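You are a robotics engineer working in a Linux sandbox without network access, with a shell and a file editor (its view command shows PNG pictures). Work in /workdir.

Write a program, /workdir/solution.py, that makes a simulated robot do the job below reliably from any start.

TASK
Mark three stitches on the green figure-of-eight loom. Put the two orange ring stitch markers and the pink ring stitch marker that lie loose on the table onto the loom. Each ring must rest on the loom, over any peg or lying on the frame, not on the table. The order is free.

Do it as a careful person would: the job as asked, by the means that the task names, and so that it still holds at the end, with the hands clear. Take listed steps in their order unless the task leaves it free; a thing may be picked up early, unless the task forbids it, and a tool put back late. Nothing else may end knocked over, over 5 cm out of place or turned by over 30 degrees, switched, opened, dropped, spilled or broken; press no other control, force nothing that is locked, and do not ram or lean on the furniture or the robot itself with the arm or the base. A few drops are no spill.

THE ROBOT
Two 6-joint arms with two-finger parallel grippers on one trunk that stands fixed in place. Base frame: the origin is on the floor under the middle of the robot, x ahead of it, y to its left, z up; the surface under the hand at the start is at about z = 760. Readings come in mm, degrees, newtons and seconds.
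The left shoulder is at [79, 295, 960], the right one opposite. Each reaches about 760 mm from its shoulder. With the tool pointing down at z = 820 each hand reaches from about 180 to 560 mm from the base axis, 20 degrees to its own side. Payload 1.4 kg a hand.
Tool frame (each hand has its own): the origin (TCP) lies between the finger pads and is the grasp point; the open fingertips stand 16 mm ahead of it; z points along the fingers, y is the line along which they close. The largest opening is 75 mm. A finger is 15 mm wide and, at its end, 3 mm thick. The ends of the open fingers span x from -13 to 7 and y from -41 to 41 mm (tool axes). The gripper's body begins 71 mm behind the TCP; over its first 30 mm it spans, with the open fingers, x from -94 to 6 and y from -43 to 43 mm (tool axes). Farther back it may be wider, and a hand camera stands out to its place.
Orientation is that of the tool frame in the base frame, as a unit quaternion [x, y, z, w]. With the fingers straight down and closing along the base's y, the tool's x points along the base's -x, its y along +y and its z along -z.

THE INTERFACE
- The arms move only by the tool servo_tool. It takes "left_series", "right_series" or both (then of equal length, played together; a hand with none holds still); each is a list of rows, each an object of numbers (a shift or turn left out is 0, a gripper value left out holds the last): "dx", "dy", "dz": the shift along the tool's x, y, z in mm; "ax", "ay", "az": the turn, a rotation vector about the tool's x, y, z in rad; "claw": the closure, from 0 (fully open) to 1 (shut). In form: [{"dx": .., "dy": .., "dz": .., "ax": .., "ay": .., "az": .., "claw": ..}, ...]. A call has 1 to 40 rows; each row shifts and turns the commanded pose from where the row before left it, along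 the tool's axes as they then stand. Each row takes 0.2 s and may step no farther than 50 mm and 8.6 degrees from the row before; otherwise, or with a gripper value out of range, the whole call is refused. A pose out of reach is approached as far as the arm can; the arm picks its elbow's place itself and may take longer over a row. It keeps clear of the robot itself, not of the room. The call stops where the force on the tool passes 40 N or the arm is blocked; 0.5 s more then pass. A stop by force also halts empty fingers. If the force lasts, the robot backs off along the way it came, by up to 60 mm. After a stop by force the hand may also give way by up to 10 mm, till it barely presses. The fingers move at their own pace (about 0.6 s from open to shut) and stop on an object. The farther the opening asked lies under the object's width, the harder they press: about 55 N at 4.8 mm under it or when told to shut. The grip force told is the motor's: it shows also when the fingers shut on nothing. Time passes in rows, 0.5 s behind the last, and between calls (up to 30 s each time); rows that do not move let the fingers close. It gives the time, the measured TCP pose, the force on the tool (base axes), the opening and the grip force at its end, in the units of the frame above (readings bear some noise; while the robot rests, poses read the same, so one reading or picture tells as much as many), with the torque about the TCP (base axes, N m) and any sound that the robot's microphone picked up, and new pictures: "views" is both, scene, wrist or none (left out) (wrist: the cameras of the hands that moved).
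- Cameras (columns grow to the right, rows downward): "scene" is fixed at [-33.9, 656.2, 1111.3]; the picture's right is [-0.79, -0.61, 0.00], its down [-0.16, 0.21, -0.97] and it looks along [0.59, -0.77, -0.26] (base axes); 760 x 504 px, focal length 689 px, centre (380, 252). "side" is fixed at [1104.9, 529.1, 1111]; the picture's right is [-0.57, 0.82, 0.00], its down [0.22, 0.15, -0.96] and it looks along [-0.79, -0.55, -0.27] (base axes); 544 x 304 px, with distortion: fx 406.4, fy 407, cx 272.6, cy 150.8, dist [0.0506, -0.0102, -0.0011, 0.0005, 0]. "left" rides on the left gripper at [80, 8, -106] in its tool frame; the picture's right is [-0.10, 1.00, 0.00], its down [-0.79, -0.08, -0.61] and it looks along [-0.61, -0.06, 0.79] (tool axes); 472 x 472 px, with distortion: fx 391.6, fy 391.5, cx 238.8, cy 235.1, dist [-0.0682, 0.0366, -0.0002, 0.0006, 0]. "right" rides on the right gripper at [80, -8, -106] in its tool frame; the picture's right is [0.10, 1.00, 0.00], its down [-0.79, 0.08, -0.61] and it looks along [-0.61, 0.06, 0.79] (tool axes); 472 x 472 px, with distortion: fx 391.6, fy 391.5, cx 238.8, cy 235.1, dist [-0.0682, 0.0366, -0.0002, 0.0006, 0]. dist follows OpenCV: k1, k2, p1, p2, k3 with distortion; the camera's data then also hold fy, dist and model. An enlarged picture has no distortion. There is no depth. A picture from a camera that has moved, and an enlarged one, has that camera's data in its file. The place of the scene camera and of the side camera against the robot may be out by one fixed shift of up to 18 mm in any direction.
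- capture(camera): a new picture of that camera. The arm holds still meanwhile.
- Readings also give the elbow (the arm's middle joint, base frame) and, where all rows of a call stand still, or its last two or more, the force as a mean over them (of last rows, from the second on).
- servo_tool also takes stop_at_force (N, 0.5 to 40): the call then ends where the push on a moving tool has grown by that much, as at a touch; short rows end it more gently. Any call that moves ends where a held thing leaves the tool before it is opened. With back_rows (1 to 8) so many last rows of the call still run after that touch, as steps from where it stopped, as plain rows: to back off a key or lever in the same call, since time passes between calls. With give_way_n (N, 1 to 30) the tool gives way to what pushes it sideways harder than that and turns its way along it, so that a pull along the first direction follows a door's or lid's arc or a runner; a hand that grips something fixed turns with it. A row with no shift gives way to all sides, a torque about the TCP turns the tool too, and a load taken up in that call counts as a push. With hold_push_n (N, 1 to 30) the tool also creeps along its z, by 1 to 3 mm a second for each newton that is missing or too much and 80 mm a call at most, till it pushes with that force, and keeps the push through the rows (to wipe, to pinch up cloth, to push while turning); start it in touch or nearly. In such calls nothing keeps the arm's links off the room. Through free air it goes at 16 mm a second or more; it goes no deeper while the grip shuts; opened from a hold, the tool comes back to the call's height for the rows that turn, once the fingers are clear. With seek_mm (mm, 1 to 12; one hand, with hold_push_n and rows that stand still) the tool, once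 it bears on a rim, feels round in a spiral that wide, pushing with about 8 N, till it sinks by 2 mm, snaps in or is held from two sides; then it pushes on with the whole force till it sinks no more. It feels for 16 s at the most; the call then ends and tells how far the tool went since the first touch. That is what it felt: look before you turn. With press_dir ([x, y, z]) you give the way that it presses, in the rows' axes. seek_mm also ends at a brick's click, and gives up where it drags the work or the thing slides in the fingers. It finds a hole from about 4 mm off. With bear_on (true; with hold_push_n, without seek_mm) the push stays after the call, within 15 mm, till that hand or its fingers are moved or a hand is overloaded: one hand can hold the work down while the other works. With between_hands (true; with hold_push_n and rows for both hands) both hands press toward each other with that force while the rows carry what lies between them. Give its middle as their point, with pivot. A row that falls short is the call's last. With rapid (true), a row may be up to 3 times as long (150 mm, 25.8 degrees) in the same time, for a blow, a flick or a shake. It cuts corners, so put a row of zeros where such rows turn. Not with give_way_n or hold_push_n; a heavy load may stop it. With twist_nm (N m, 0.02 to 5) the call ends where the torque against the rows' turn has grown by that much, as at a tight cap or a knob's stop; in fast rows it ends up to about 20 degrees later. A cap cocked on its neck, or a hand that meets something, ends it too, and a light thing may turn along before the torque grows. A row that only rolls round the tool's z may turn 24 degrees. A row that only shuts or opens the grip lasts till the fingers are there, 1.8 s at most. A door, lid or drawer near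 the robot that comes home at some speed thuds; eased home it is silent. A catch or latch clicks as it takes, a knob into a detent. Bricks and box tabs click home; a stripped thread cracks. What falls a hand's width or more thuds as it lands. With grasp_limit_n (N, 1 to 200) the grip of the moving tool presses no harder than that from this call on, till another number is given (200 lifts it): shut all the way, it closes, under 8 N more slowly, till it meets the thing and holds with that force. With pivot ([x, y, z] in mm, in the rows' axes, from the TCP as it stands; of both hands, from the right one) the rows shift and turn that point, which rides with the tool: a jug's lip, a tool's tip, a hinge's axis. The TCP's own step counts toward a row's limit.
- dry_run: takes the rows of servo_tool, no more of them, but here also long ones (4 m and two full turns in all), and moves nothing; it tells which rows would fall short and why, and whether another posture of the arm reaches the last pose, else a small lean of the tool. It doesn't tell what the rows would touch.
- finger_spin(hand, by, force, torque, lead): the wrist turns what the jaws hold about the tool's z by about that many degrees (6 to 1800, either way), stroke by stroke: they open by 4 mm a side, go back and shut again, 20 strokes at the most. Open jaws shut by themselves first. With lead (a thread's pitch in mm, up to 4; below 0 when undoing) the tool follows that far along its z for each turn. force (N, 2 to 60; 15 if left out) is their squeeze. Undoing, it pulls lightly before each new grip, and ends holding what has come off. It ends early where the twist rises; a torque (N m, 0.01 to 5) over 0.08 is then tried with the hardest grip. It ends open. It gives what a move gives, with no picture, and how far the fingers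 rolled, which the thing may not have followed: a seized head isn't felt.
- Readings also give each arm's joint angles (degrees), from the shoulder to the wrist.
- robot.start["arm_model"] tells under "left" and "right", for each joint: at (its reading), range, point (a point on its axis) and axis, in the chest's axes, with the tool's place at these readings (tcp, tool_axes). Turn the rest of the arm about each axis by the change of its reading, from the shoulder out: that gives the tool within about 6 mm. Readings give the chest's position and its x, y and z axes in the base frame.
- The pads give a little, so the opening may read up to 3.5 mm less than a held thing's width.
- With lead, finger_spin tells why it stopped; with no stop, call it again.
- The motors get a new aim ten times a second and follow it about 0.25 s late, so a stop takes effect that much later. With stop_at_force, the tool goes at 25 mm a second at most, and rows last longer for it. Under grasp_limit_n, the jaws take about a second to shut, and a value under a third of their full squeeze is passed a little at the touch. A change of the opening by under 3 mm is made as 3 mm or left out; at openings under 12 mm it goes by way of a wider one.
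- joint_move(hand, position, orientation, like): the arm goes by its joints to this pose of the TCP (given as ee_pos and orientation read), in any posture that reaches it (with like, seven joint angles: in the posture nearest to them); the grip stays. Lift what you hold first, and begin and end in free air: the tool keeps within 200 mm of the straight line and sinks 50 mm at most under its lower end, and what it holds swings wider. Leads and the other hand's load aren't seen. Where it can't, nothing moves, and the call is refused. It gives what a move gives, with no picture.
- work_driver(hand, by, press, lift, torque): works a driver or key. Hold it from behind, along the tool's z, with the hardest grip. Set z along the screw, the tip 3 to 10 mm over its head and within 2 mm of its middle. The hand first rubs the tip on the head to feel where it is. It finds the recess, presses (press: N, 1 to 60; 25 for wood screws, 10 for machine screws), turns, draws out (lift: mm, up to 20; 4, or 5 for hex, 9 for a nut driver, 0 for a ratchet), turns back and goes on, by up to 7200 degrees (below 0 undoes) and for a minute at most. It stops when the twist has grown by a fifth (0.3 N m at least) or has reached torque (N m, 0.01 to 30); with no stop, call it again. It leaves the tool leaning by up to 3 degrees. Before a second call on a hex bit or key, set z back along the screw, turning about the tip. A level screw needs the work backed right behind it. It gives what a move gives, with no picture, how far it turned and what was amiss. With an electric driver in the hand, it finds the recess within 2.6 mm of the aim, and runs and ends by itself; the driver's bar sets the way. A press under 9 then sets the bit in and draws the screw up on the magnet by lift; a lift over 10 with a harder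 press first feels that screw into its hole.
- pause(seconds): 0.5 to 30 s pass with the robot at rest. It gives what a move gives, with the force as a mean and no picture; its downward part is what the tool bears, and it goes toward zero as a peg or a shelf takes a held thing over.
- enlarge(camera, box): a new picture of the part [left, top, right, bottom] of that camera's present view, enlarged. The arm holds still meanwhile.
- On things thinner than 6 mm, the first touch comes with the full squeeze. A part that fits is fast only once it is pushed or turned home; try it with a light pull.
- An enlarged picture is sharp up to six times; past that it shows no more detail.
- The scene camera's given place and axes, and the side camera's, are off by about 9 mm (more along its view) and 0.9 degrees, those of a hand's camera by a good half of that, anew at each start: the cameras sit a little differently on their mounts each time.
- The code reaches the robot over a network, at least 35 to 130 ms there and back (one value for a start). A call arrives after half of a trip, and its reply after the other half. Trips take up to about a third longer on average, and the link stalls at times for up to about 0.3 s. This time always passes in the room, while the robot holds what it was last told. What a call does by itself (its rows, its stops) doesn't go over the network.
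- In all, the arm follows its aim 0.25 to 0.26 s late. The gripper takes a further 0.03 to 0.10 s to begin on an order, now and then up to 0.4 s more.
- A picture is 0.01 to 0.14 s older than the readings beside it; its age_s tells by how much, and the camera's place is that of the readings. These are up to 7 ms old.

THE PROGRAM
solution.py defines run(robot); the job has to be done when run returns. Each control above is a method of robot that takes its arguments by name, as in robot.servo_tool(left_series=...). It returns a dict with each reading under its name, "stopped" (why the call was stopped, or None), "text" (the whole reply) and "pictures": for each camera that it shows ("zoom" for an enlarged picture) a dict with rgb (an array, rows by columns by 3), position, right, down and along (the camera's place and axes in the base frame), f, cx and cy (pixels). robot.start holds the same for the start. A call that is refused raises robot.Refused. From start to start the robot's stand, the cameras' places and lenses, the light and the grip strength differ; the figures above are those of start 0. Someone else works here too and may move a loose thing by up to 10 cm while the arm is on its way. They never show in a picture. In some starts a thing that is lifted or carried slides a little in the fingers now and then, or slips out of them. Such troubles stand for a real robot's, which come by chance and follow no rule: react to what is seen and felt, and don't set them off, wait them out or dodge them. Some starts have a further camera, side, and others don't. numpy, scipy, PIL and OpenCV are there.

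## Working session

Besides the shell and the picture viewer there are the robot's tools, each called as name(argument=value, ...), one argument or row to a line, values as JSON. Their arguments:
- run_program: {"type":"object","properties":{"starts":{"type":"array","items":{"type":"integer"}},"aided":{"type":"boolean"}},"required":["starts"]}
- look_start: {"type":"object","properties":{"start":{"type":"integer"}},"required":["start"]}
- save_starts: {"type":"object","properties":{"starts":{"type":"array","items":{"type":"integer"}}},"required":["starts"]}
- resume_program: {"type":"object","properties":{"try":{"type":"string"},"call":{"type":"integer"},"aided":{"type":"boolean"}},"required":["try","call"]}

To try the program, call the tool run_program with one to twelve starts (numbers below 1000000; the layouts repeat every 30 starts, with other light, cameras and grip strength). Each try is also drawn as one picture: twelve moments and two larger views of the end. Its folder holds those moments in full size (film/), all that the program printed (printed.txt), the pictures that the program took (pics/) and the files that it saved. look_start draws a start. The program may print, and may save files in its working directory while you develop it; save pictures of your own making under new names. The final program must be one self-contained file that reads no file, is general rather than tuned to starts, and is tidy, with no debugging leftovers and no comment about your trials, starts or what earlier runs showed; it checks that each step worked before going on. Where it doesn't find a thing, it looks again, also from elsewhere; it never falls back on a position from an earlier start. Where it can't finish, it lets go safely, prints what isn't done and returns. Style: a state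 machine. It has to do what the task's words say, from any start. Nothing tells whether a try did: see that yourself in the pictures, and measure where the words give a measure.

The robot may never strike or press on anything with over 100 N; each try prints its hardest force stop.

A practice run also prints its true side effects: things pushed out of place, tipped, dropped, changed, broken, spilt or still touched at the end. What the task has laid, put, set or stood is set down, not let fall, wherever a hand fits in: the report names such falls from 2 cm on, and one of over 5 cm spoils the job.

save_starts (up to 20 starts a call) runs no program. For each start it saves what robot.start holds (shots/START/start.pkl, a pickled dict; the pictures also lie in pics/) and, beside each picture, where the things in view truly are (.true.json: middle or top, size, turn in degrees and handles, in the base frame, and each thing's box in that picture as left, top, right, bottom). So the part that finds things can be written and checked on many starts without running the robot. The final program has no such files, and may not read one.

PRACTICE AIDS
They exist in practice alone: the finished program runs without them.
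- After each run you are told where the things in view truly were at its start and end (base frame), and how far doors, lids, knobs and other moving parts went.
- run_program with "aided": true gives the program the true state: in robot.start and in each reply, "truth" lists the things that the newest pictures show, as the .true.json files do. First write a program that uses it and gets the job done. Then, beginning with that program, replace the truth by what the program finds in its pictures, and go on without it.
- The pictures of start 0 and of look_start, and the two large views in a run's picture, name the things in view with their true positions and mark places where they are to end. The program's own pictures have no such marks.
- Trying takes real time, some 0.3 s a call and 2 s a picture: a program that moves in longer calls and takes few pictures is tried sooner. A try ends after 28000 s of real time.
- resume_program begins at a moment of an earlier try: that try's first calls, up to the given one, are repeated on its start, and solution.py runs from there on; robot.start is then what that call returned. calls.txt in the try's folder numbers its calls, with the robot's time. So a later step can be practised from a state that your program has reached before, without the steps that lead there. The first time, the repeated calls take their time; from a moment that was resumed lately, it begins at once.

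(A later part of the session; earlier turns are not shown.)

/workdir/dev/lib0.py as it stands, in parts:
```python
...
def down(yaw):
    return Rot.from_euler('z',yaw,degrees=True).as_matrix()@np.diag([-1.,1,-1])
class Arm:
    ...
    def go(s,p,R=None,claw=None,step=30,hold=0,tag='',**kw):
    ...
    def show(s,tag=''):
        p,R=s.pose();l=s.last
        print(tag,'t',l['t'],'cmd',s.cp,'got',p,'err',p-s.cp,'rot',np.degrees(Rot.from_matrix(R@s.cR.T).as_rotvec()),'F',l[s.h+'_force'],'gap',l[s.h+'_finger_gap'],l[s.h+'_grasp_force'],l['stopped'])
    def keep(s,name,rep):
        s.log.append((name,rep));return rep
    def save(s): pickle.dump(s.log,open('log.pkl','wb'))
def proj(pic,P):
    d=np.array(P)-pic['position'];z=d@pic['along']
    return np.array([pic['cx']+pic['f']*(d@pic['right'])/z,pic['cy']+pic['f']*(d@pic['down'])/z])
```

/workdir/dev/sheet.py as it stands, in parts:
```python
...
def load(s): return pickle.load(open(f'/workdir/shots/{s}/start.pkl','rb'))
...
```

```bash
cd /workdir && ls runs/003_start0 runs/003_start0/* | head -60; head -70 runs/003_start0/printed.txt | cut -c1-400; head -5 runs/003_start0/calls.txt | cut -c1-300
```

```text
runs/003_start0/calls.txt
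runs/003_start0/film.png
runs/003_start0/log.pkl
runs/003_start0/printed.txt
runs/003_start0/solution.py

runs/003_start0:
calls.txt
film
film.png
log.pkl
pics
printed.txt
solution.py

runs/003_start0/film:
00_0s.png
01_0s.png
02_5s.png
03_5s.png
04_5s.png
05_11s.png
06_11s.png
07_16s.png
08_16s.png
09_16s.png
10_18s.png
11_18s.png

runs/003_start0/pics:
000_left.json
000_left.png
000_right.json
000_right.png
000_scene.json
000_scene.png
000_side.json
000_side.png
002_left.json
002_left.png
004_left.json
004_left.png
005_zoom.json
005_zoom.png
006_zoom.json
006_zoom.png
007_zoom.json
007_zoom.png
031_left.json
031_left.png
032_zoom.json
032_zoom.png
over t 1.6 cmd [389.  85. 900.] got [387.1  86.8 902.2] err [-1.9  1.8  2.2] rot [ 0.    0.   -0.23] F [-7.5, 5.0, -1.4] gap 75.0 0.0 None
t: 1.6
left_ee_pos: [387.1, 86.8, 902.2]
left_orientation: [0.002, 1.0, 0.0, 0.0]
left_force: [-7.5, 5.0, -1.4]
left_wrist_torque: [-0.04, 0.0, -0.07]
left_finger_gap: 75.0
left_grasp_force: 0.0
left_joint angles: [29.9, 36.6, 0.0, 73.8, 69.6, 90.0, 29.7]
left_elbow: [214.2, 212.0, 1171.9]
right_ee_pos: [260.6, -78.3, 1010.9]
right_orientation: [-0.001, 1.0, 0.004, -0.001]
right_force: [0.6, 0.4, 0.4]
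right_wrist_torque: [-0.02, 0.0, -0.01]
right_finger_gap: 75.0
right_grasp_force: 0.0
right_joint angles: [42.0, 12.9, 0.0, 83.2, 83.6, 89.6, 41.9]
right_elbow: [119.0, -247.1, 1216.8]
left joints allow a turn about the tool's z of: [150.0, -90.0]
chest position: [-0.0, 0.2, 959.9]
chest axes: [[1.0, 0.0, 0.0], [0.0, 1.0, 0.0], [0.0, 0.0, 1.0]]
low t 2.8 cmd [389.  85. 830.] got [391.4  83.7 836.4] err [ 2.4 -1.3  6.4] rot [-0.34 -0.46 -0.23] F [-2.9, 2.8, 1.4] gap 30.0 0.0 None
taken
dict_keys(['stopped', 'text', 'taken', 'truth', 'pictures'])
2.33 times; it has an f, cx and cy of its own
{'position': array([311.3,  94.1, 942.5]), 'right': array([ 0.1 ,  0.99, -0.01]), 'down': array([ 0.78, -0.08,  0.62]), 'along': array([ 0.61, -0.07, -0.79]), 'f': 913.5, 'cx': 233.3, 'cy': 319.1, 'age_s': 0.036, 'rgb': (472, 472, 3)}
[2, 0, 0] t 3.8 cmd [391.  85. 830.] got [390.7  84.9 833.5] err [-0.3 -0.1  3.5] rot [-0.11 -0.11 -0.11] F [-3.2, 1.8, 0.6] gap 30.0 0.0 None
[2, 0, 0] t 4.6 cmd [393.  85. 830.] got [391.7  84.8 833.4] err [-1.3 -0.2  3.4] rot [-0.11 -0.11 -0.11] F [-4.8, 2.2, -0.1] gap 30.0 0.1 None
[2, 0, 0] t 5.3 cmd [395.  85. 830.] got [394.2  83.8 833.8] err [-0.8 -1.2  3.8] rot [-0.23 -0.23  0.  ] F [-5.3, 2.2, -0.7] gap 30.0 0.0 None
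[-2, 0, 0] t 6.1 cmd [393.  85. 830.] got [394.3  83.5 834. ] err [ 1.3 -1.5  4. ] rot [-0.23 -0.34 -0.11] F [1.1, -0.8, 0.5] gap 30.0 0.1 None
[-2, 0, 0] t 6.9 cmd [391.  85. 830.] got [391.9  83.7 832.6] err [ 0.9 -1.3  2.6] rot [-0.11  0.   -0.23] F [4.8, -2.7, 1.1] gap 30.0 0.2 None
[-2, 0, 0] t 7.6 cmd [389.  85. 830.] got [390.2  84.7 830.5] err [ 1.2 -0.3  0.5] rot [ 0.11  0.23 -0.23] F [4.4, -2.4, -0.4] gap 30.0 0.0 None
[0, 2, 0] t 8.4 cmd [389.  87. 830.] got [388.7  86.7 828.5] err [-0.3 -0.3 -1.5] rot [ 0.23  0.57 -0.11] F [3.5, -1.1, 1.3] gap 30.0 0.0 None
[0, 2, 0] t 9.2 cmd [389.  89. 830.] got [388.   87.7 827.5] err [-1.  -1.3 -2.5] rot [0.34 0.69 0.  ] F [2.2, -2.1, -0.4] gap 30.0 0.1 None
[0, 2, 0] t 9.9 cmd [389.  91. 830.] got [387.8  89.1 826.8] err [-1.2 -1.9 -3.2] rot [ 0.34  0.69 -0.11] F [3.3, -2.3, -0.8] gap 30.0 0.0 None
[0, -2, 0] t 10.7 cmd [389.  89. 830.] got [387.2  89.  826.6] err [-1.8  0.  -3.4] rot [ 0.34  0.8  -0.11] F [1.4, -1.5, -0.8] gap 30.0 0.1 None
[0, -2, 0] t 11.4 cmd [389.  87. 830.] got [386.6  87.9 826.6] err [-2.4  0.9 -3.4] rot [ 0.34  0.8  -0.23] F [-0.7, 0.3, -1.6] gap 30.0 0.0 None
[0, -2, 0] t 12.2 cmd [389.  85. 830.] got [386.5  87.2 827.1] err [-2.5  2.2 -2.9] rot [ 0.34  0.8  -0.34] F [-1.9, 0.4, -0.6] gap 30.0 0.1 None
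[0, 0, 2] t 12.9 cmd [389.  85. 832.] got [387.   86.7 828.3] err [-2.   1.7 -3.7] rot [ 0.34  0.69 -0.34] F [-1.2, 1.6, -1.2] gap 30.0 0.0 None
[0, 0, 2] t 13.7 cmd [389.  85. 834.] got [386.5  87.  829.1] err [-2.5  2.  -4.9] rot [ 0.46  0.92 -0.34] F [-0.9, 0.6, -2.1] gap 30.0 0.1 None
[0, 0, 2] t 14.5 cmd [389.  85. 836.] got [385.8  87.4 829.5] err [-3.2  2.4 -6.5] rot [ 0.46  1.03 -0.34] F [0.8, 0.1, -2.2] gap 30.0 0.1 None
[0, 0, -2] t 15.2 cmd [389.  85. 834.] got [386.   87.3 829.4] err [-3.   2.3 -4.6] rot [ 0.46  1.03 -0.34] F [-0.3, 0.6, -1.6] gap 30.0 0.1 None
[0, 0, -2] t 16.0 cmd [389.  85. 832.] got [386.4  87.1 829.4] err [-2.6  2.1 -2.6] rot [ 0.46  0.92 -0.34] F [-0.3, 0.7, -1.0] gap 30.0 0.1 None
[0, 0, -2] t 16.8 cmd [389.  85. 830.] got [387.3  87.2 829.4] err [-1.7  2.2 -0.6] rot [ 0.34  0.69 -0.23] F [4.4, -1.8, -1.8] gap 30.0 0.1 None
[0, 0, 0] t 17.5 cmd [389.  85. 830.] got [387.   86.7 829.3] err [-2.   1.7 -0.7] rot [ 0.46  0.69 -0.34] F [0.0, 0.2, -0.9] gap 30.0 0.1 None
lower t 18.3 cmd [389.  85. 800.] got [393.2  82.6 806.7] err [ 4.2 -2.4  6.7] rot [-0.46 -0.69  0.11] F [0.5, 0.1, 2.7] gap 25.9 0.1 None
1 1.6 s servo_tool
2 1.6 s capture
3 2.8 s servo_tool
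4 2.9 s capture
5 2.9 s enlarge
```

```bash
cd /workdir && cat > dev/mont.py <<'E'
import sys,cv2,numpy as np
# usage: mont.py out cols size files...
out,cols,size=sys.argv[1],int(sys.argv[2]),int(sys.argv[3])
ims=[]
for f in sys.argv[4:]:
    a=cv2.imread(f); k=size/max(a.shape[:2]); a=cv2.resize(a,None,fx=k,fy=k,interpolation=cv2.INTER_AREA if k<1 else cv2.INTER_CUBIC)
    b=np.zeros((size,size,3),np.uint8); b[:a.shape[0],:a.shape[1]]=a[:size,:size]
    cv2.putText(b,f.split('/')[-1][:-4],(3,12),0,0.4,(0,255,255),1); ims.append(b)
while len(ims)%cols: ims.append(np.zeros_like(ims[0]))
cv2.imwrite(out,np.vstack([np.hstack(ims[i:i+cols]) for i in range(0,len(ims),cols)]))
E
P=runs/003_start0/pics; python3 dev/mont.py view/a.png 3 472 $P/002_left.png $P/005_zoom.png $P/006_zoom.png $P/007_zoom.png $P/031_left.png $P/032_zoom.png
```

```text
(no output)
```

View /workdir/view/a.png

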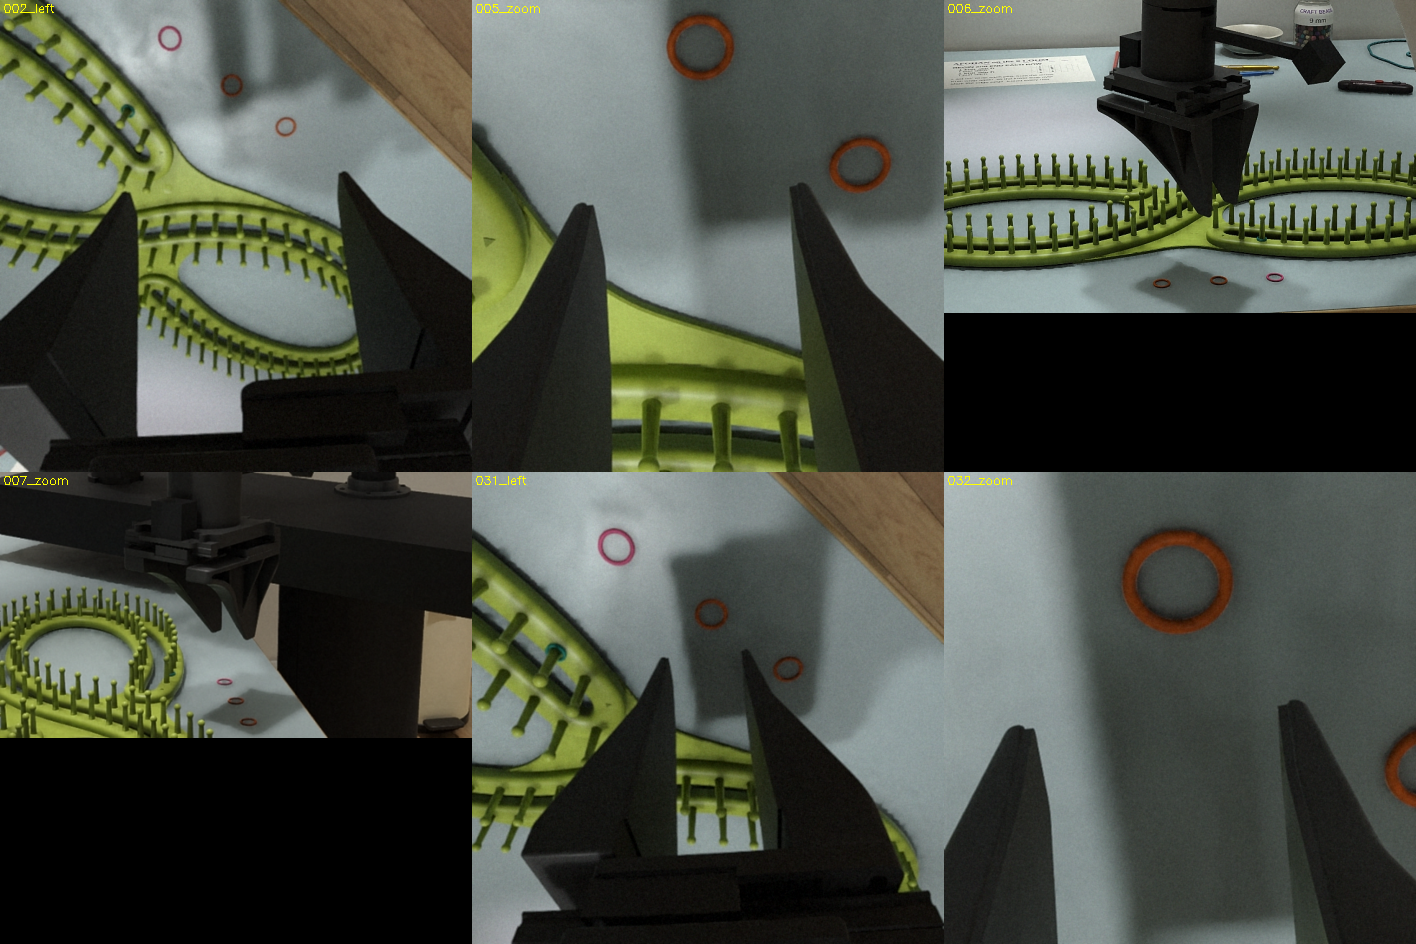

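```bash
cd /workdir && cat dev/lib0.py - > solution.py <<'E'
def run(robot):
    a=Arm(robot,'left')
    sc=robot.start['pictures']['scene']
    P=np.array([330,300,1000.])
    d=P-sc['position']; az=np.degrees(np.arctan2(d[1],d[0]))
    def z(cam,P,w,name):
        pic=robot.start['pictures'][cam]
        u=proj(pic,P); h=w*pic['rgb'].shape[0]/pic['rgb'].shape[1]
        a.keep(name,robot.enlarge(camera=cam,box=[int(u[0]-w),int(u[1]-h),int(u[0]+w),int(u[1]+h)]))
    a.go(P,down(az),claw=0.75,hold=3)
    z('scene',P+[0,0,15],100,'x')
    a.go(P,down(az+90),claw=1,hold=3)
    z('scene',P+[0,0,15],100,'y')
    a.keep('c',robot.enlarge(camera='left',box=[196,135,276,215]))
    a.go([400,60,900],down(0),claw=0,hold=1)
    z('scene',[440,50,775],64,'web')
    a.go([470,60,850],down(0),claw=0,hold=2)
    a.keep('c',robot.capture(camera='left'))
    a.keep('c',robot.enlarge(camera='left',box=[100,20,300,220]))
    a.go([500,0,850],down(-45),claw=0,hold=2)
    a.keep('c',robot.capture(camera='left'))
    a.keep('c',robot.enlarge(camera='left',box=[130,20,330,220]))
    a.save()
E
```

```text
(no output)
```

run_program(
  starts=[0],
  aided=true,
)

```text
start 0: the program ran to its end; ended at 12 s after 13 calls; force stops 0; side effects: none; picture: runs/004_start0/film.png
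truly, at the start (base frame, mm): ring stitch marker middle [421.0, 117.0, 761.0], turned -135.0 degrees; serpentine knitting loom middle [491.0, 7.0, 777.0], turned -155.0 degrees; ring stitch marker middle [357.0, 53.0, 761.0], turned -135.0 degrees; ring stitch marker middle [389.0, 85.0, 761.0], turned -135.0 degrees; oval stitch marker middle [369.0, -274.0, 761.0], turned -138.0 degrees; coil stitch marker middle [369.0, -275.0, 761.0], turned -135.0 degrees
truly, at the end (base frame, mm): ring stitch marker middle [421.0, 117.0, 761.0], turned -135.0 degrees; serpentine knitting loom middle [491.0, 7.0, 777.0], turned -155.0 degrees; ring stitch marker middle [357.0, 53.0, 761.0], turned -135.0 degrees; ring stitch marker middle [389.0, 85.0, 761.0], turned -135.0 degrees; oval stitch marker middle [369.0, -274.0, 761.0], turned -138.0 degrees; coil stitch marker middle [369.0, -275.0, 761.0], turned -135.0 degrees; loom hook middle [863.0, 135.0, 765.0], turned -57.0 degrees; yarn needle middle [893.0, 174.0, 762.0], turned -39.0 degrees
 t 2.6 cmd [ 330.  300. 1000.] got [333.1 298.1 999.1] err [ 3.1 -1.9 -0.9] rot [ 0.21 -0.09  0.34] F [3.1, -0.8, 1.0] gap 18.9 0.1 None
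 t 6.6 cmd [ 330.  300. 1000.] got [331.3 299.1 998. ] err [ 1.3 -0.9 -2. ] rot [ 0.02  0.26 -0.58] F [3.5, 0.6, 0.9] gap 0.0 41.9 None
 t 9.3 cmd [400.  60. 900.] got [400.6  60.7 902.7] err [0.6 0.7 2.7] rot [-0.46 -0.23  0.46] F [-5.6, 3.9, -1.0] gap 74.7 0.1 None
 t 10.9 cmd [470.  60. 850.] got [469.4  58.2 856.4] err [-0.6 -1.8  6.4] rot [-0.34 -0.23  0.23] F [-5.7, 2.6, 0.2] gap 74.7 0.1 None
 t 11.9 cmd [500.   0. 850.] got [473.5  55.8 856.8] err [-26.5  55.8   6.8] rot [-0.76 -0.32 40.76] F [-1.9, 1.9, -0.2] gap 74.7 0.2 None
```

```bash
cd /workdir && P=runs/004_start0/pics; ls $P | grep png; cat runs/004_start0/calls.txt; python3 - <<'E'
import cv2,numpy as np,glob
P='/workdir/runs/004_start0/pics/'
fs=sorted(glob.glob(P+'*zoom.png'))
g=lambda a:(255*(a/255.)**0.55).astype(np.uint8)
a=[cv2.imread(f) for f in fs]
top=np.hstack([g(a[0]),g(a[1])])
b=np.hstack([a[3],cv2.resize(g(a[2]),(504,504)),np.zeros((504,256,3),np.uint8)])
cv2.imwrite('/workdir/view/a.png',np.vstack([top,b]))
E
```

```text
000_left.png
000_right.png
000_scene.png
000_side.png
002_zoom.png
005_zoom.png
006_zoom.png
008_zoom.png
010_left.png
011_zoom.png
014_left.png
015_zoom.png
1 2.6 s servo_tool
2 2.6 s enlarge
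3 6.6 s servo_tool
4 6.7 s enlarge
5 6.7 s enlarge
6 9.3 s servo_tool
7 9.4 s enlarge
8 10.9 s servo_tool
9 11.0 s capture
10 11.1 s enlarge
11 11.9 s servo_tool
12 12.0 s capture
13 12.1 s enlarge
```

View /workdir/view/a.png

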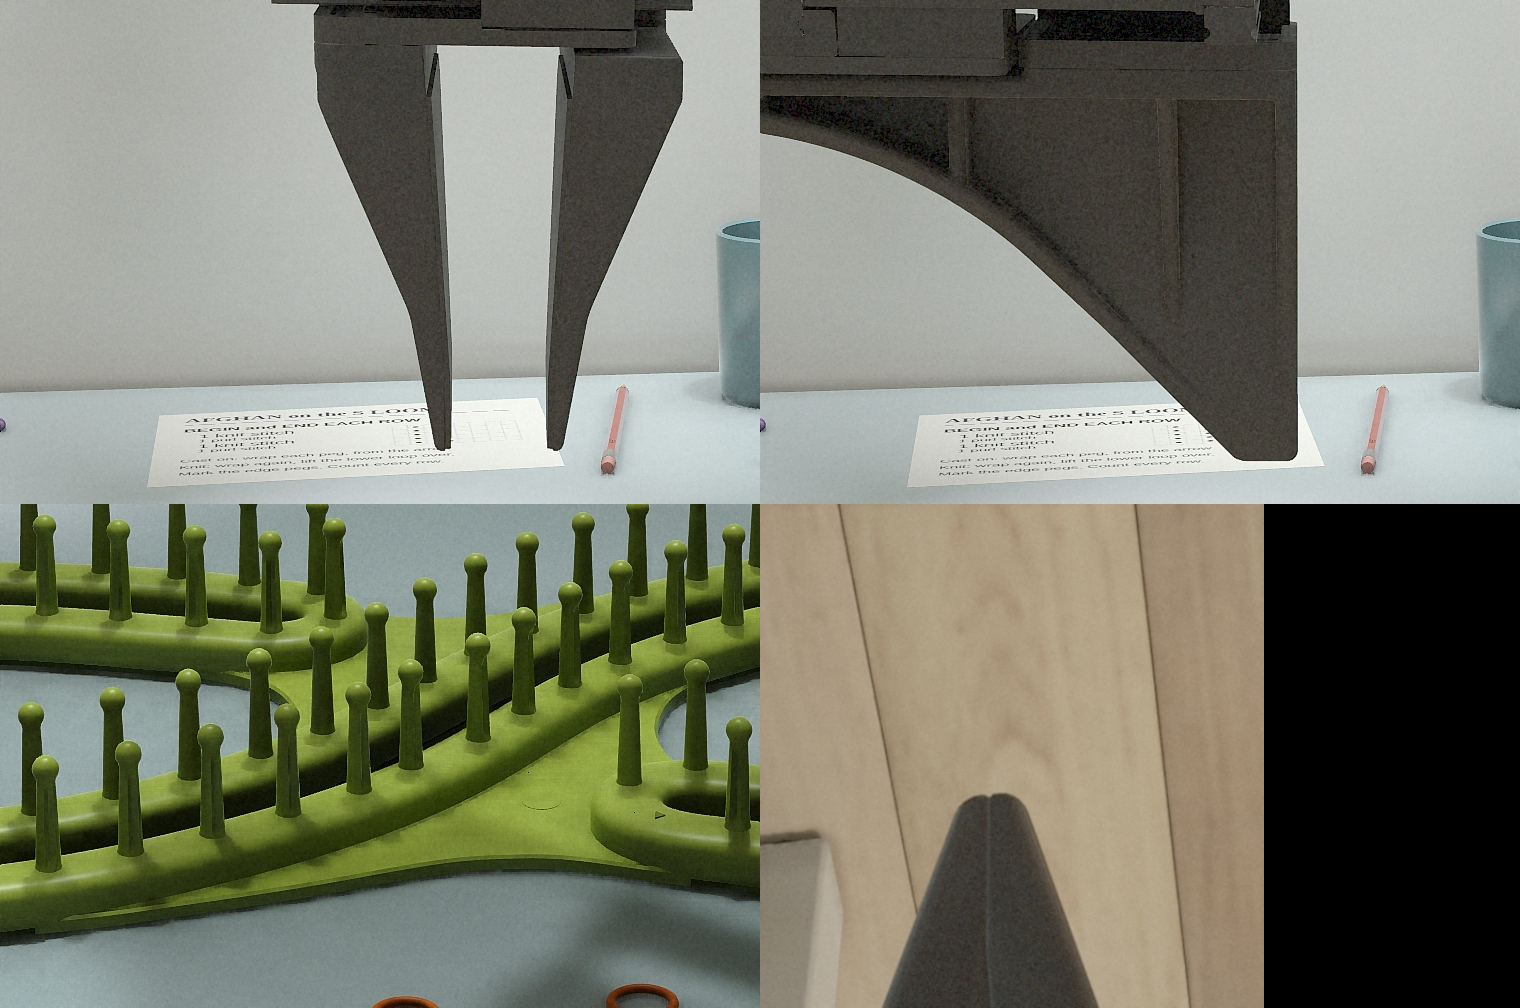

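```bash
cd /workdir && P=runs/004_start0/pics; python3 dev/mont.py view/a.png 3 472 $P/010_left.png $P/011_zoom.png $P/015_zoom.png; python3 - <<'E'
import pickle
for n,r in pickle.load(open('/workdir/runs/004_start0/log.pkl','rb'))[-1:]:
    print(r['truth'][:2])
E
```

```text
[{'name': 'ring stitch marker', 'centre': [421.0, 117.0, 761.0], 'size': [15.0, 15.0, 2.0], 'yaw': -135.0, 'tilt': 0, 'foot_top_z': [760.0, 762.0]}, {'name': 'serpentine knitting loom', 'centre': [491.0, 7.0, 777.0], 'size': [543.0, 283.0, 34.0], 'yaw': -155.0, 'tilt': 0, 'foot_top_z': [760.0, 795.0]}]
```

View /workdir/view/a.png

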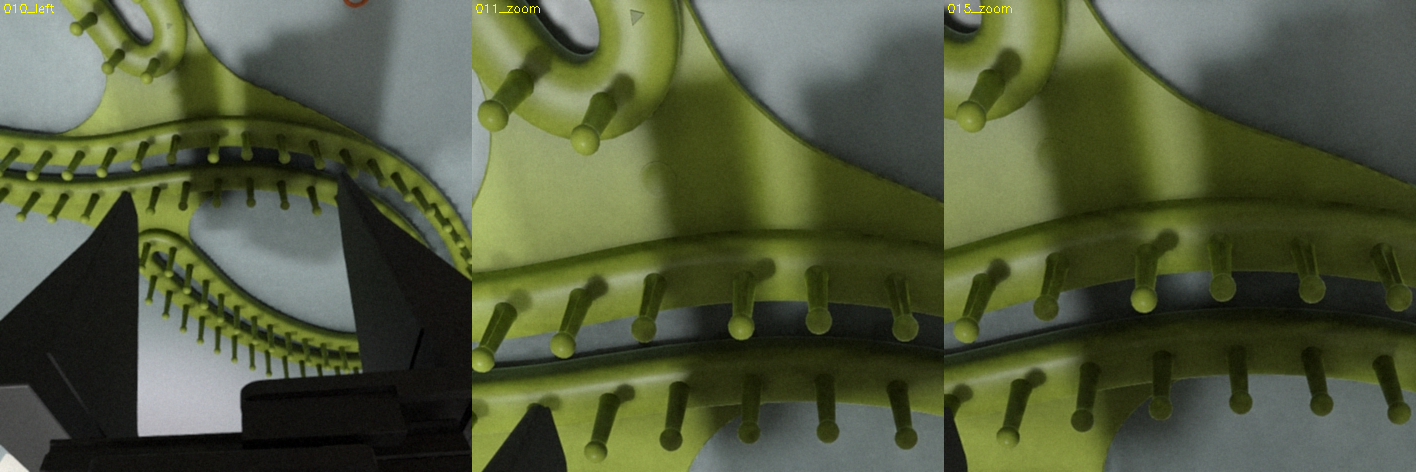

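```bash
cd /workdir && ls . dev runs && cat dev/lib0.py - > solution.py <<'E'
def run(robot):
    a=Arm(robot,'left')
    c=np.array([389,85,761.])
    out={}
    # reach study
    def dry(hand,p,R):
        p0=np.array(a.last[hand+'_ee_pos']);R0=Rot.from_quat(a.last[hand+'_orientation']).as_matrix()
        d=R0.T@(np.array(p)-p0);rv=Rot.from_matrix(R0.T@R).as_rotvec()
        r=robot.dry_run(**{hand+'_series':[dict(dx=d[0],dy=d[1],dz=d[2],ax=rv[0],ay=rv[1],az=rv[2])]})
        print(hand,p,r['text'][:300].replace('\n',' | '),[k for k in r if k not in('text','truth')])
    for p in ([500,0,850],[500,0,800],[550,0,800],[600,0,800],[450,-100,800],[350,-100,776]):
        dry('left',p,down(-45))
    for p in ([456,81,776],[550,150,776],[420,200,776]):
        dry('right',p,down(30))
    a.go([c[0],c[1],830],down(-45),claw=0.65,hold=3,tag='over')
    print(a.last['text'])
    log=[]
    rng=np.random.default_rng(0)
    def rec(tag):
        log.append((tag,a.cp.copy(),a.cR.copy(),{k:v for k,v in a.last.items() if k.startswith('left') or k=='t'}))
    rec('s')
    for i in range(4):
        a.last=robot.pause(seconds=1.0);a.show('pause');rec('pause')
    for ax in range(3):
        for sg in (1,-1,-1,1):
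            for k in range(8):
                d=np.zeros(3);d[ax]=sg*1.5
                a.go(a.cp+d,tag=f'{ax}{sg}');rec((ax,sg))
    for i in range(40):
        a.go(np.array([c[0],c[1],830])+rng.normal(size=3)*4,hold=2,tag='r');rec('r')
    pickle.dump(log,open('moves.pkl','wb'))
E
```

```text
.:
dev
pics
runs
shots
solution.py
start0
view

dev:
lib0.py
mont.py
sheet.py

runs:
003_start0
004_start0
```

run_program(
  starts=[0],
  aided=true,
)

```text
start 0: the program ran to its end; ended at 129 s after 150 calls; force stops 0; side effects: none; picture: runs/005_start0/film.png
truly, at the start (base frame, mm): ring stitch marker middle [421.0, 117.0, 761.0], turned -135.0 degrees; serpentine knitting loom middle [491.0, 7.0, 777.0], turned -155.0 degrees; ring stitch marker middle [357.0, 53.0, 761.0], turned -135.0 degrees; ring stitch marker middle [389.0, 85.0, 761.0], turned -135.0 degrees; oval stitch marker middle [369.0, -274.0, 761.0], turned -138.0 degrees; coil stitch marker middle [369.0, -275.0, 761.0], turned -135.0 degrees
truly, at the end (base frame, mm): ring stitch marker middle [421.0, 117.0, 761.0], turned -135.0 degrees; serpentine knitting loom middle [491.0, 7.0, 777.0], turned -155.0 degrees; ring stitch marker middle [357.0, 53.0, 761.0], turned -135.0 degrees; ring stitch marker middle [389.0, 85.0, 761.0], turned -135.0 degrees; oval stitch marker middle [369.0, -274.0, 761.0], turned -138.0 degrees; coil stitch marker middle [369.0, -275.0, 761.0], turned -135.0 degrees
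9 0.1 None
r t 110.5 cmd [380.19  85.21 832.73] got [380.3  88.2 828.9] err [ 0.11  2.99 -3.83] rot [ 0.41  0.7  -0.28] F [4.5, -1.3, -1.1] gap 25.9 0.1 None
r t 111.7 cmd [393.02  82.53 837.29] got [393.7  81.7 841.4] err [ 0.68 -0.83  4.11] rot [-0.39 -0.34 -0.13] F [-3.5, 2.2, 0.5] gap 25.9 0.2 None
r t 112.8 cmd [383.72  82.35 833.74] got [385.5  83.9 832.3] err [ 1.78  1.55 -1.44] rot [ 0.18  0.42 -0.18] F [3.5, -1.4, -0.5] gap 25.9 0.1 None
r t 114.0 cmd [389.2   93.01 830.75] got [387.7  92.  827.7] err [-1.5  -1.01 -3.05] rot [ 0.37  0.59 -0.03] F [2.1, -2.5, -0.5] gap 25.9 0.1 None
r t 115.1 cmd [386.47  83.49 825.64] got [386.1  86.5 827.1] err [-0.37  3.01  1.46] rot [ 0.13  0.32 -0.18] F [-1.7, 2.3, 0.1] gap 25.9 0.0 None
r t 116.3 cmd [383.89  87.52 832.32] got [384.1  88.3 826.9] err [ 0.21  0.78 -5.42] rot [ 0.22  0.53 -0.18] F [4.5, -2.8, -1.1] gap 25.9 0.1 None
r t 117.5 cmd [394.18  81.98 836.76] got [395.6  81.1 842.2] err [ 1.42 -0.88  5.44] rot [-0.67 -0.72 -0.03] F [-2.6, 2.2, 0.3] gap 25.9 0.0 None
r t 118.6 cmd [387.85  91.3  828.27] got [386.   89.5 826.3] err [-1.85 -1.8  -1.97] rot [ 0.33  0.49 -0.03] F [2.3, -1.5, -0.1] gap 25.9 0.1 None
r t 119.8 cmd [386.06  86.   834.13] got [383.5  88.9 828. ] err [-2.56  2.9  -6.13] rot [ 0.5   0.91 -0.28] F [-0.6, 0.8, -1.6] gap 25.9 0.1 None
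r t 121.0 cmd [389.64  82.66 824.64] got [388.6  84.7 828.6] err [-1.04  2.04  3.96] rot [-0.11  0.04 -0.28] F [-3.9, 2.1, 0.6] gap 25.9 0.0 None
r t 122.1 cmd [383.39  87.01 833.96] got [383.4  88.7 828.4] err [ 0.01  1.69 -5.56] rot [ 0.37  0.59 -0.28] F [5.0, -2.6, -1.3] gap 25.9 0.0 None
r t 123.3 cmd [388.34  80.7  833.49] got [389.7  82.6 837. ] err [1.36 1.9  3.51] rot [-0.24 -0.27 -0.28] F [-2.5, 2.6, -0.3] gap 25.9 0.1 None
r t 124.4 cmd [383.88  82.15 832.48] got [384.5  84.5 832.2] err [ 0.62  2.35 -0.28] rot [ 0.13  0.32 -0.28] F [2.5, -1.4, 0.6] gap 25.9 0.1 None
r t 125.6 cmd [380.    86.55 827.67] got [379.1  88.6 823.9] err [-0.9   2.05 -3.77] rot [ 0.46  0.8  -0.28] F [5.0, -3.2, -0.5] gap 25.9 0.0 None
r t 126.8 cmd [389.44  84.7  830.81] got [389.8  84.  834.6] err [ 0.36 -0.7   3.79] rot [-0.43 -0.44 -0.18] F [-3.0, 1.7, 0.7] gap 25.9 0.1 None
r t 127.9 cmd [391.78  81.97 835.68] got [391.7  82.1 838.3] err [-0.08  0.13  2.62] rot [-0.24 -0.27 -0.18] F [-3.7, 3.2, -0.4] gap 25.9 0.0 None
r t 129.1 cmd [391.9   88.37 834.66] got [391.6  86.6 835.5] err [-0.3  -1.77  0.84] rot [-0.15 -0.06 -0.13] F [1.7, -2.3, 0.1] gap 25.9 0.0 None
```

```bash
cd /workdir && head -10 runs/005_start0/printed.txt | cut -c1-420; cat > dev/kin.py <<'E'
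import numpy as np
from scipy.spatial.transform import Rotation as Rot
class Kin:
    def __init__(s,start,hand):
        m=start['arm_model'][hand]
        idx=[i for i,a in enumerate(m['axis']) if np.linalg.norm(a)>0.5]
        s.idx=idx
        C=np.array(start['chest axes']).T; o=np.array(start['chest position'])
        s.q0=np.radians(np.array(m['at'])[idx])
        s.pt=np.array(m['point'])[idx]@C.T+o
        ax=np.array(m['axis'])[idx]@C.T; s.ax=ax/np.linalg.norm(ax,axis=1)[:,None]
        s.p0=C@np.array(m['tcp'])+o
        s.R0=Rot.from_matrix(C@np.array(m['tool_axes']).T).as_matrix()
        s.rng=np.radians(np.array(m['range'])[idx])
    def fk(s,q):
        R=np.eye(3);t=np.zeros(3);A=[];P=[]
        for a,p,d in zip(s.ax,s.pt,q-s.q0):
            A.append(R@a);P.append(R@p+t)
            Q=Rot.from_rotvec(a*d).as_matrix()
            t=t+R@(p-Q@p);R=R@Q
        p=R@s.p0+t;A=np.array(A);P=np.array(P)
        J=np.vstack([np.cross(A,p-P).T,A.T])
        return p,R@s.R0,J
    def ik(s,p,R,q):
        q=q.copy()
        for _ in range(30):
            p1,R1,J=s.fk(q)
            e=np.r_[p-p1,Rot.from_matrix(R@R1.T).as_rotvec()]
            dq=np.linalg.solve(J,e);q+=dq*min(1,0.3/max(abs(dq).max(),1e-9))
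            if abs(dq).max()<1e-7:break
        return q
E
cat > dev/an1.py <<'E'
import pickle,sys;sys.path.insert(0,'/workdir/dev')
from kin import *
np.set_printoptions(precision=2,suppress=True,linewidth=200)
st=pickle.load(open('/workdir/shots/0/start.pkl','rb'))
K=Kin(st,'left')
L=pickle.load(open('/workdir/runs/005_start0/moves.pkl','rb'))
QC=[];QM=[]
for tag,cp,cR,r in L:
    qr=np.radians(np.array(r['left_joint angles'])[K.idx])
    qc=K.ik(cp,cR,qr)
    qm=K.ik(np.array(r['left_ee_pos']),Rot.from_quat(r['left_orientation']).as_matrix(),qr)
    QC.append(qc);QM.append(qm)
    if len(QC)<8: print(tag,np.degrees(qr),np.degrees(qm-qr),np.degrees(qc-qm),r['left_force'])
QC=np.degrees(QC);QM=np.degrees(QM)
import cv2
im=np.full((900,1500,3),255,np.uint8)
for j in range(6):
    m=QC[:,j].mean();sc=28
    for Q,col in((QC,(0,0,255)),(QM,(255,0,0))):
        pts=np.c_[np.arange(len(Q))*10+10,75+150*j-(Q[:,j]-m)*sc].astype(np.int32)
        cv2.polylines(im,[pts],False,col,1,cv2.LINE_AA)
    e=QC[:,j]-QM[:,j];print(j,e.min().round(2),e.max().round(2))
cv2.imwrite('/workdir/view/a.png',im)
E
python3 dev/an1.py
```

```text
left [500, 0, 850] left hand would fall short: row 1 (row 1: joint 4 at its end (1 is at the shoulder); short by 85.0 mm and 15.0 degrees; no clear posture reaches the last pose from here; it does with the tool turned by [-11.0, -11.0, 0.0] degrees about the base axes) ['stopped', 'left hand would fall short', 'pictures']
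left [500, 0, 800] left hand would fall short: row 1 (row 1: joint 4 at its end (1 is at the shoulder); short by 71.0 mm and 12.0 degrees; no clear posture reaches the last pose from here; it does with the tool turned by [-11.0, -11.0, 0.0] degrees about the base axes) ['stopped', 'left hand would fall short', 'pictures']
left [550, 0, 800] left hand would fall short: row 1 (row 1: joint 4 at its end (1 is at the shoulder); short by 127.0 mm and 18.0 degrees; no clear posture reaches the last pose from here; it does with the tool turned by [-21.0, -21.0, 0.0] degrees about the base axes) ['stopped', 'left hand would fall short', 'pictures']
left [600, 0, 800] left hand would fall short: row 1 (row 1: joint 4 at its end (1 is at the shoulder); short by 179.0 mm and 23.0 degrees; no clear posture reaches the last pose from here) ['stopped', 'left hand would fall short', 'pictures']
left [450, -100, 800] left hand would fall short: row 1 (row 1: joint 4 at its end (1 is at the shoulder); short by 108.0 mm and 13.0 degrees; no clear posture reaches the last pose from here) ['stopped', 'left hand would fall short', 'pictures']
left [350, -100, 776] left hand would fall short: row 1 (row 1: the arm would meet the other arm; short by 139.0 mm and 18.0 degrees; no clear posture reaches the last pose from here; it does with the tool turned by [-21.0, 21.0, 0.0] degrees about the base axes) ['stopped', 'left hand would fall short', 'pictures']
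right [456, 81, 776] right hand would fall short: row 1 (row 1: joint 4 at its end (1 is at the shoulder); short by 94.0 mm and 8.0 degrees; no clear posture reaches the last pose from here; it does with the tool turned by [29.0, -8.0, 0.0] degrees about the base axes) ['stopped', 'right hand would fall short', 'pictures']
right [550, 150, 776] right hand would fall short: row 1 (row 1: joint 4 at its end (1 is at the shoulder); short by 248.0 mm and 17.0 degrees; no clear posture reaches the last pose from here) ['stopped', 'right hand would fall short', 'pictures']
right [420, 200, 776] right hand would fall short: row 1 (row 1: joint 4 at its end (1 is at the shoulder); short by 188.0 mm and 14.0 degrees; no clear posture reaches the last pose from here) ['stopped', 'right hand would fall short', 'pictures']
over t 3.1 cmd [389.  85. 830.] got [389.2  86.3 833.9] err [0.2 1.3 3.9] rot [-0.15 -0.06  0.33] F [-3.3, 2.7, 0.1] gap 25.9 0.1 None
s [ 34.2  42.   80.6  57.3  89.9 -10.6] [-0.04 -0.02  0.1  -0.12  0.01  0.08] [ 0.22  0.55 -0.   -0.42  0.09 -0.11] [-3.3, 2.7, 0.1]
pause [ 34.2  42.1  80.6  57.3  89.9 -10.6] [-0.03 -0.08  0.04 -0.1   0.01  0.08] [ 0.22  0.52  0.05 -0.44  0.09 -0.11] [-2.5, 2.0, 0.4]
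pause [ 34.2  42.1  80.6  57.3  89.9 -10.6] [-0.02 -0.09  0.05 -0.1   0.01 -0.01] [ 0.21  0.53  0.05 -0.44  0.09 -0.02] [-2.8, 1.7, 0.1]
pause [ 34.2  42.1  80.6  57.3  89.9 -10.6] [-0.01 -0.08  0.03 -0.09  0.01 -0.  ] [ 0.2   0.51  0.07 -0.45  0.09 -0.03] [-2.6, 2.5, 0.3]
pause [ 34.2  42.1  80.6  57.3  89.9 -10.6] [-0.02 -0.06 -0.   -0.08  0.01 -0.01] [ 0.21  0.5   0.1  -0.46  0.09 -0.02] [-3.3, 2.4, 0.7]
(0, 1) [ 34.1  42.4  80.1  57.3  89.9 -10.7] [ 0.07 -0.08  0.09 -0.06  0.03  0.08] [ 0.1   0.49  0.03 -0.27  0.07 -0.13] [-4.8, 2.7, 0.7]
(0, 1) [ 34.1  42.6  79.8  57.3  89.9 -10.7] [ 0.04 -0.04  0.1  -0.12  0.06  0.05] [ 0.02  0.53 -0.17 -0.    0.04 -0.2 ] [-3.5, 3.3, -0.1]
0 -0.34 0.34
1 -1.13 0.99
2 -0.72 0.77
3 -0.55 0.42
4 0.0 0.16
5 -0.31 0.63
```

View /workdir/view/a.png

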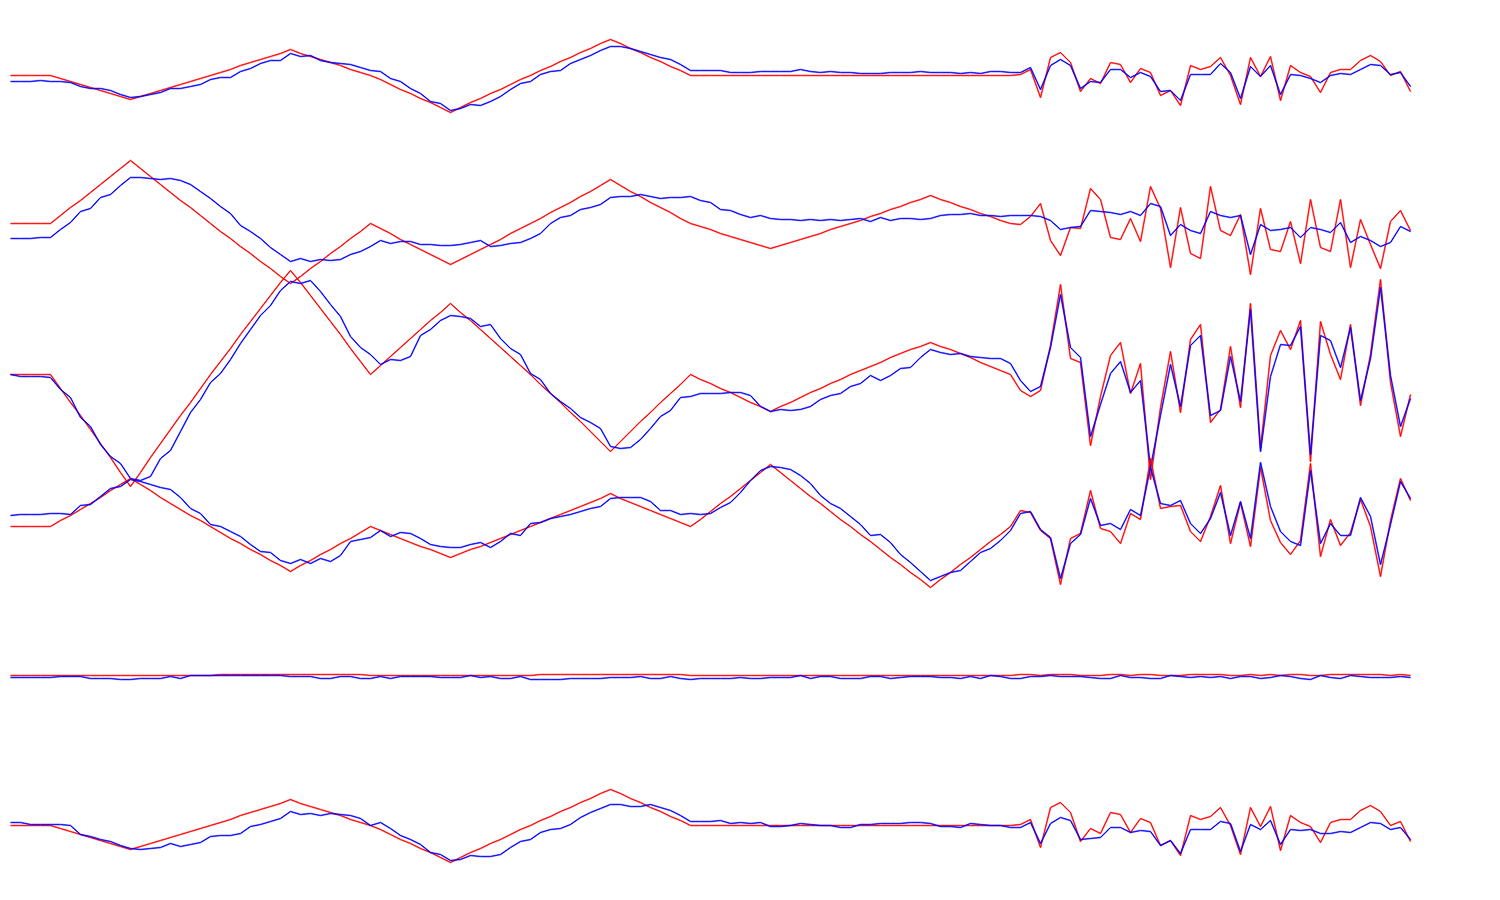

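```bash
cd /workdir && cat > dev/an2.py <<'E'
import pickle,sys;sys.path.insert(0,'/workdir/dev')
from kin import *
from lib0 import down
st=pickle.load(open('/workdir/shots/0/start.pkl','rb'))
K=Kin(st,'left')
for lean in (0,5,10,15,20):
  for z in (776,790,815,840,900):
    q=K.q0.copy();best=None
    for r in range(380,640,2):
        p=np.array([60+r*np.cos(-.6),300+r*np.sin(-.6),z])
        R=down(np.degrees(-.6))@Rot.from_rotvec([0,np.radians(-lean),0]).as_matrix()
        q=K.ik(p,R,q)
        p1,R1,_=K.fk(q)
        if np.linalg.norm(p1-p)>0.5 or (q<K.rng[:,0]).any() or (q>K.rng[:,1]).any():break
        best=(r,np.degrees(q).round(0))
    print(lean,z,best,R[:,2].round(2))
E
python3 dev/an2.py
```

```text
0 776 (488, array([34., 80., 21., 79., 90.,  0.])) [ 0.  0. -1.]
0 790 (486, array([34., 78., 22., 80., 90.,  0.])) [ 0.  0. -1.]
0 815 (482, array([34., 76., 22., 83., 90.,  0.])) [ 0.  0. -1.]
0 840 (476, array([34., 72., 23., 85., 90.,  0.])) [ 0.  0. -1.]
0 900 (452, array([34., 60., 33., 87., 90.,  0.])) [ 0.  0. -1.]
5 776 (508, array([34., 79., 23., 73., 90.,  0.])) [ 0.07 -0.05 -1.  ]
5 790 (508, array([34., 82., 14., 80., 90.,  0.])) [ 0.07 -0.05 -1.  ]
5 815 (502, array([34., 74., 23., 77., 90.,  0.])) [ 0.07 -0.05 -1.  ]
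5 840 (498, array([34., 74., 17., 83., 90.,  0.])) [ 0.07 -0.05 -1.  ]
5 900 (478, array([34., 65., 22., 88., 90.,  0.])) [ 0.07 -0.05 -1.  ]
10 776 (530, array([34., 80., 21., 69., 90.,  0.])) [ 0.14 -0.1  -0.98]
10 790 (528, array([34., 78., 21., 71., 90.,  0.])) [ 0.14 -0.1  -0.98]
10 815 (524, array([34., 76., 20., 74., 90.,  0.])) [ 0.14 -0.1  -0.98]
10 840 (518, array([34., 72., 22., 76., 90.,  0.])) [ 0.14 -0.1  -0.98]
10 900 (500, array([34., 67., 18., 85., 90.,  0.])) [ 0.14 -0.1  -0.98]
15 776 (552, array([34., 81., 18., 66., 90.,  0.])) [ 0.21 -0.15 -0.97]
15 790 (550, array([34., 79., 19., 67., 90.,  0.])) [ 0.21 -0.15 -0.97]
15 815 (546, array([34., 77., 18., 70., 90.,  0.])) [ 0.21 -0.15 -0.97]
15 840 (540, array([34., 73., 20., 72., 90.,  0.])) [ 0.21 -0.15 -0.97]
15 900 (522, array([34., 68., 15., 81., 90.,  0.])) [ 0.21 -0.15 -0.97]
20 776 (574, array([34., 84., 14., 63., 90.,  0.])) [ 0.28 -0.19 -0.94]
20 790 (572, array([34., 81., 15., 63., 90.,  0.])) [ 0.28 -0.19 -0.94]
20 815 (566, array([34., 74., 24., 62., 90.,  0.])) [ 0.28 -0.19 -0.94]
20 840 (562, array([34., 74., 19., 67., 90.,  0.])) [ 0.28 -0.19 -0.94]
20 900 (544, array([34., 68., 17., 75., 90.,  0.])) [ 0.28 -0.19 -0.94]
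```

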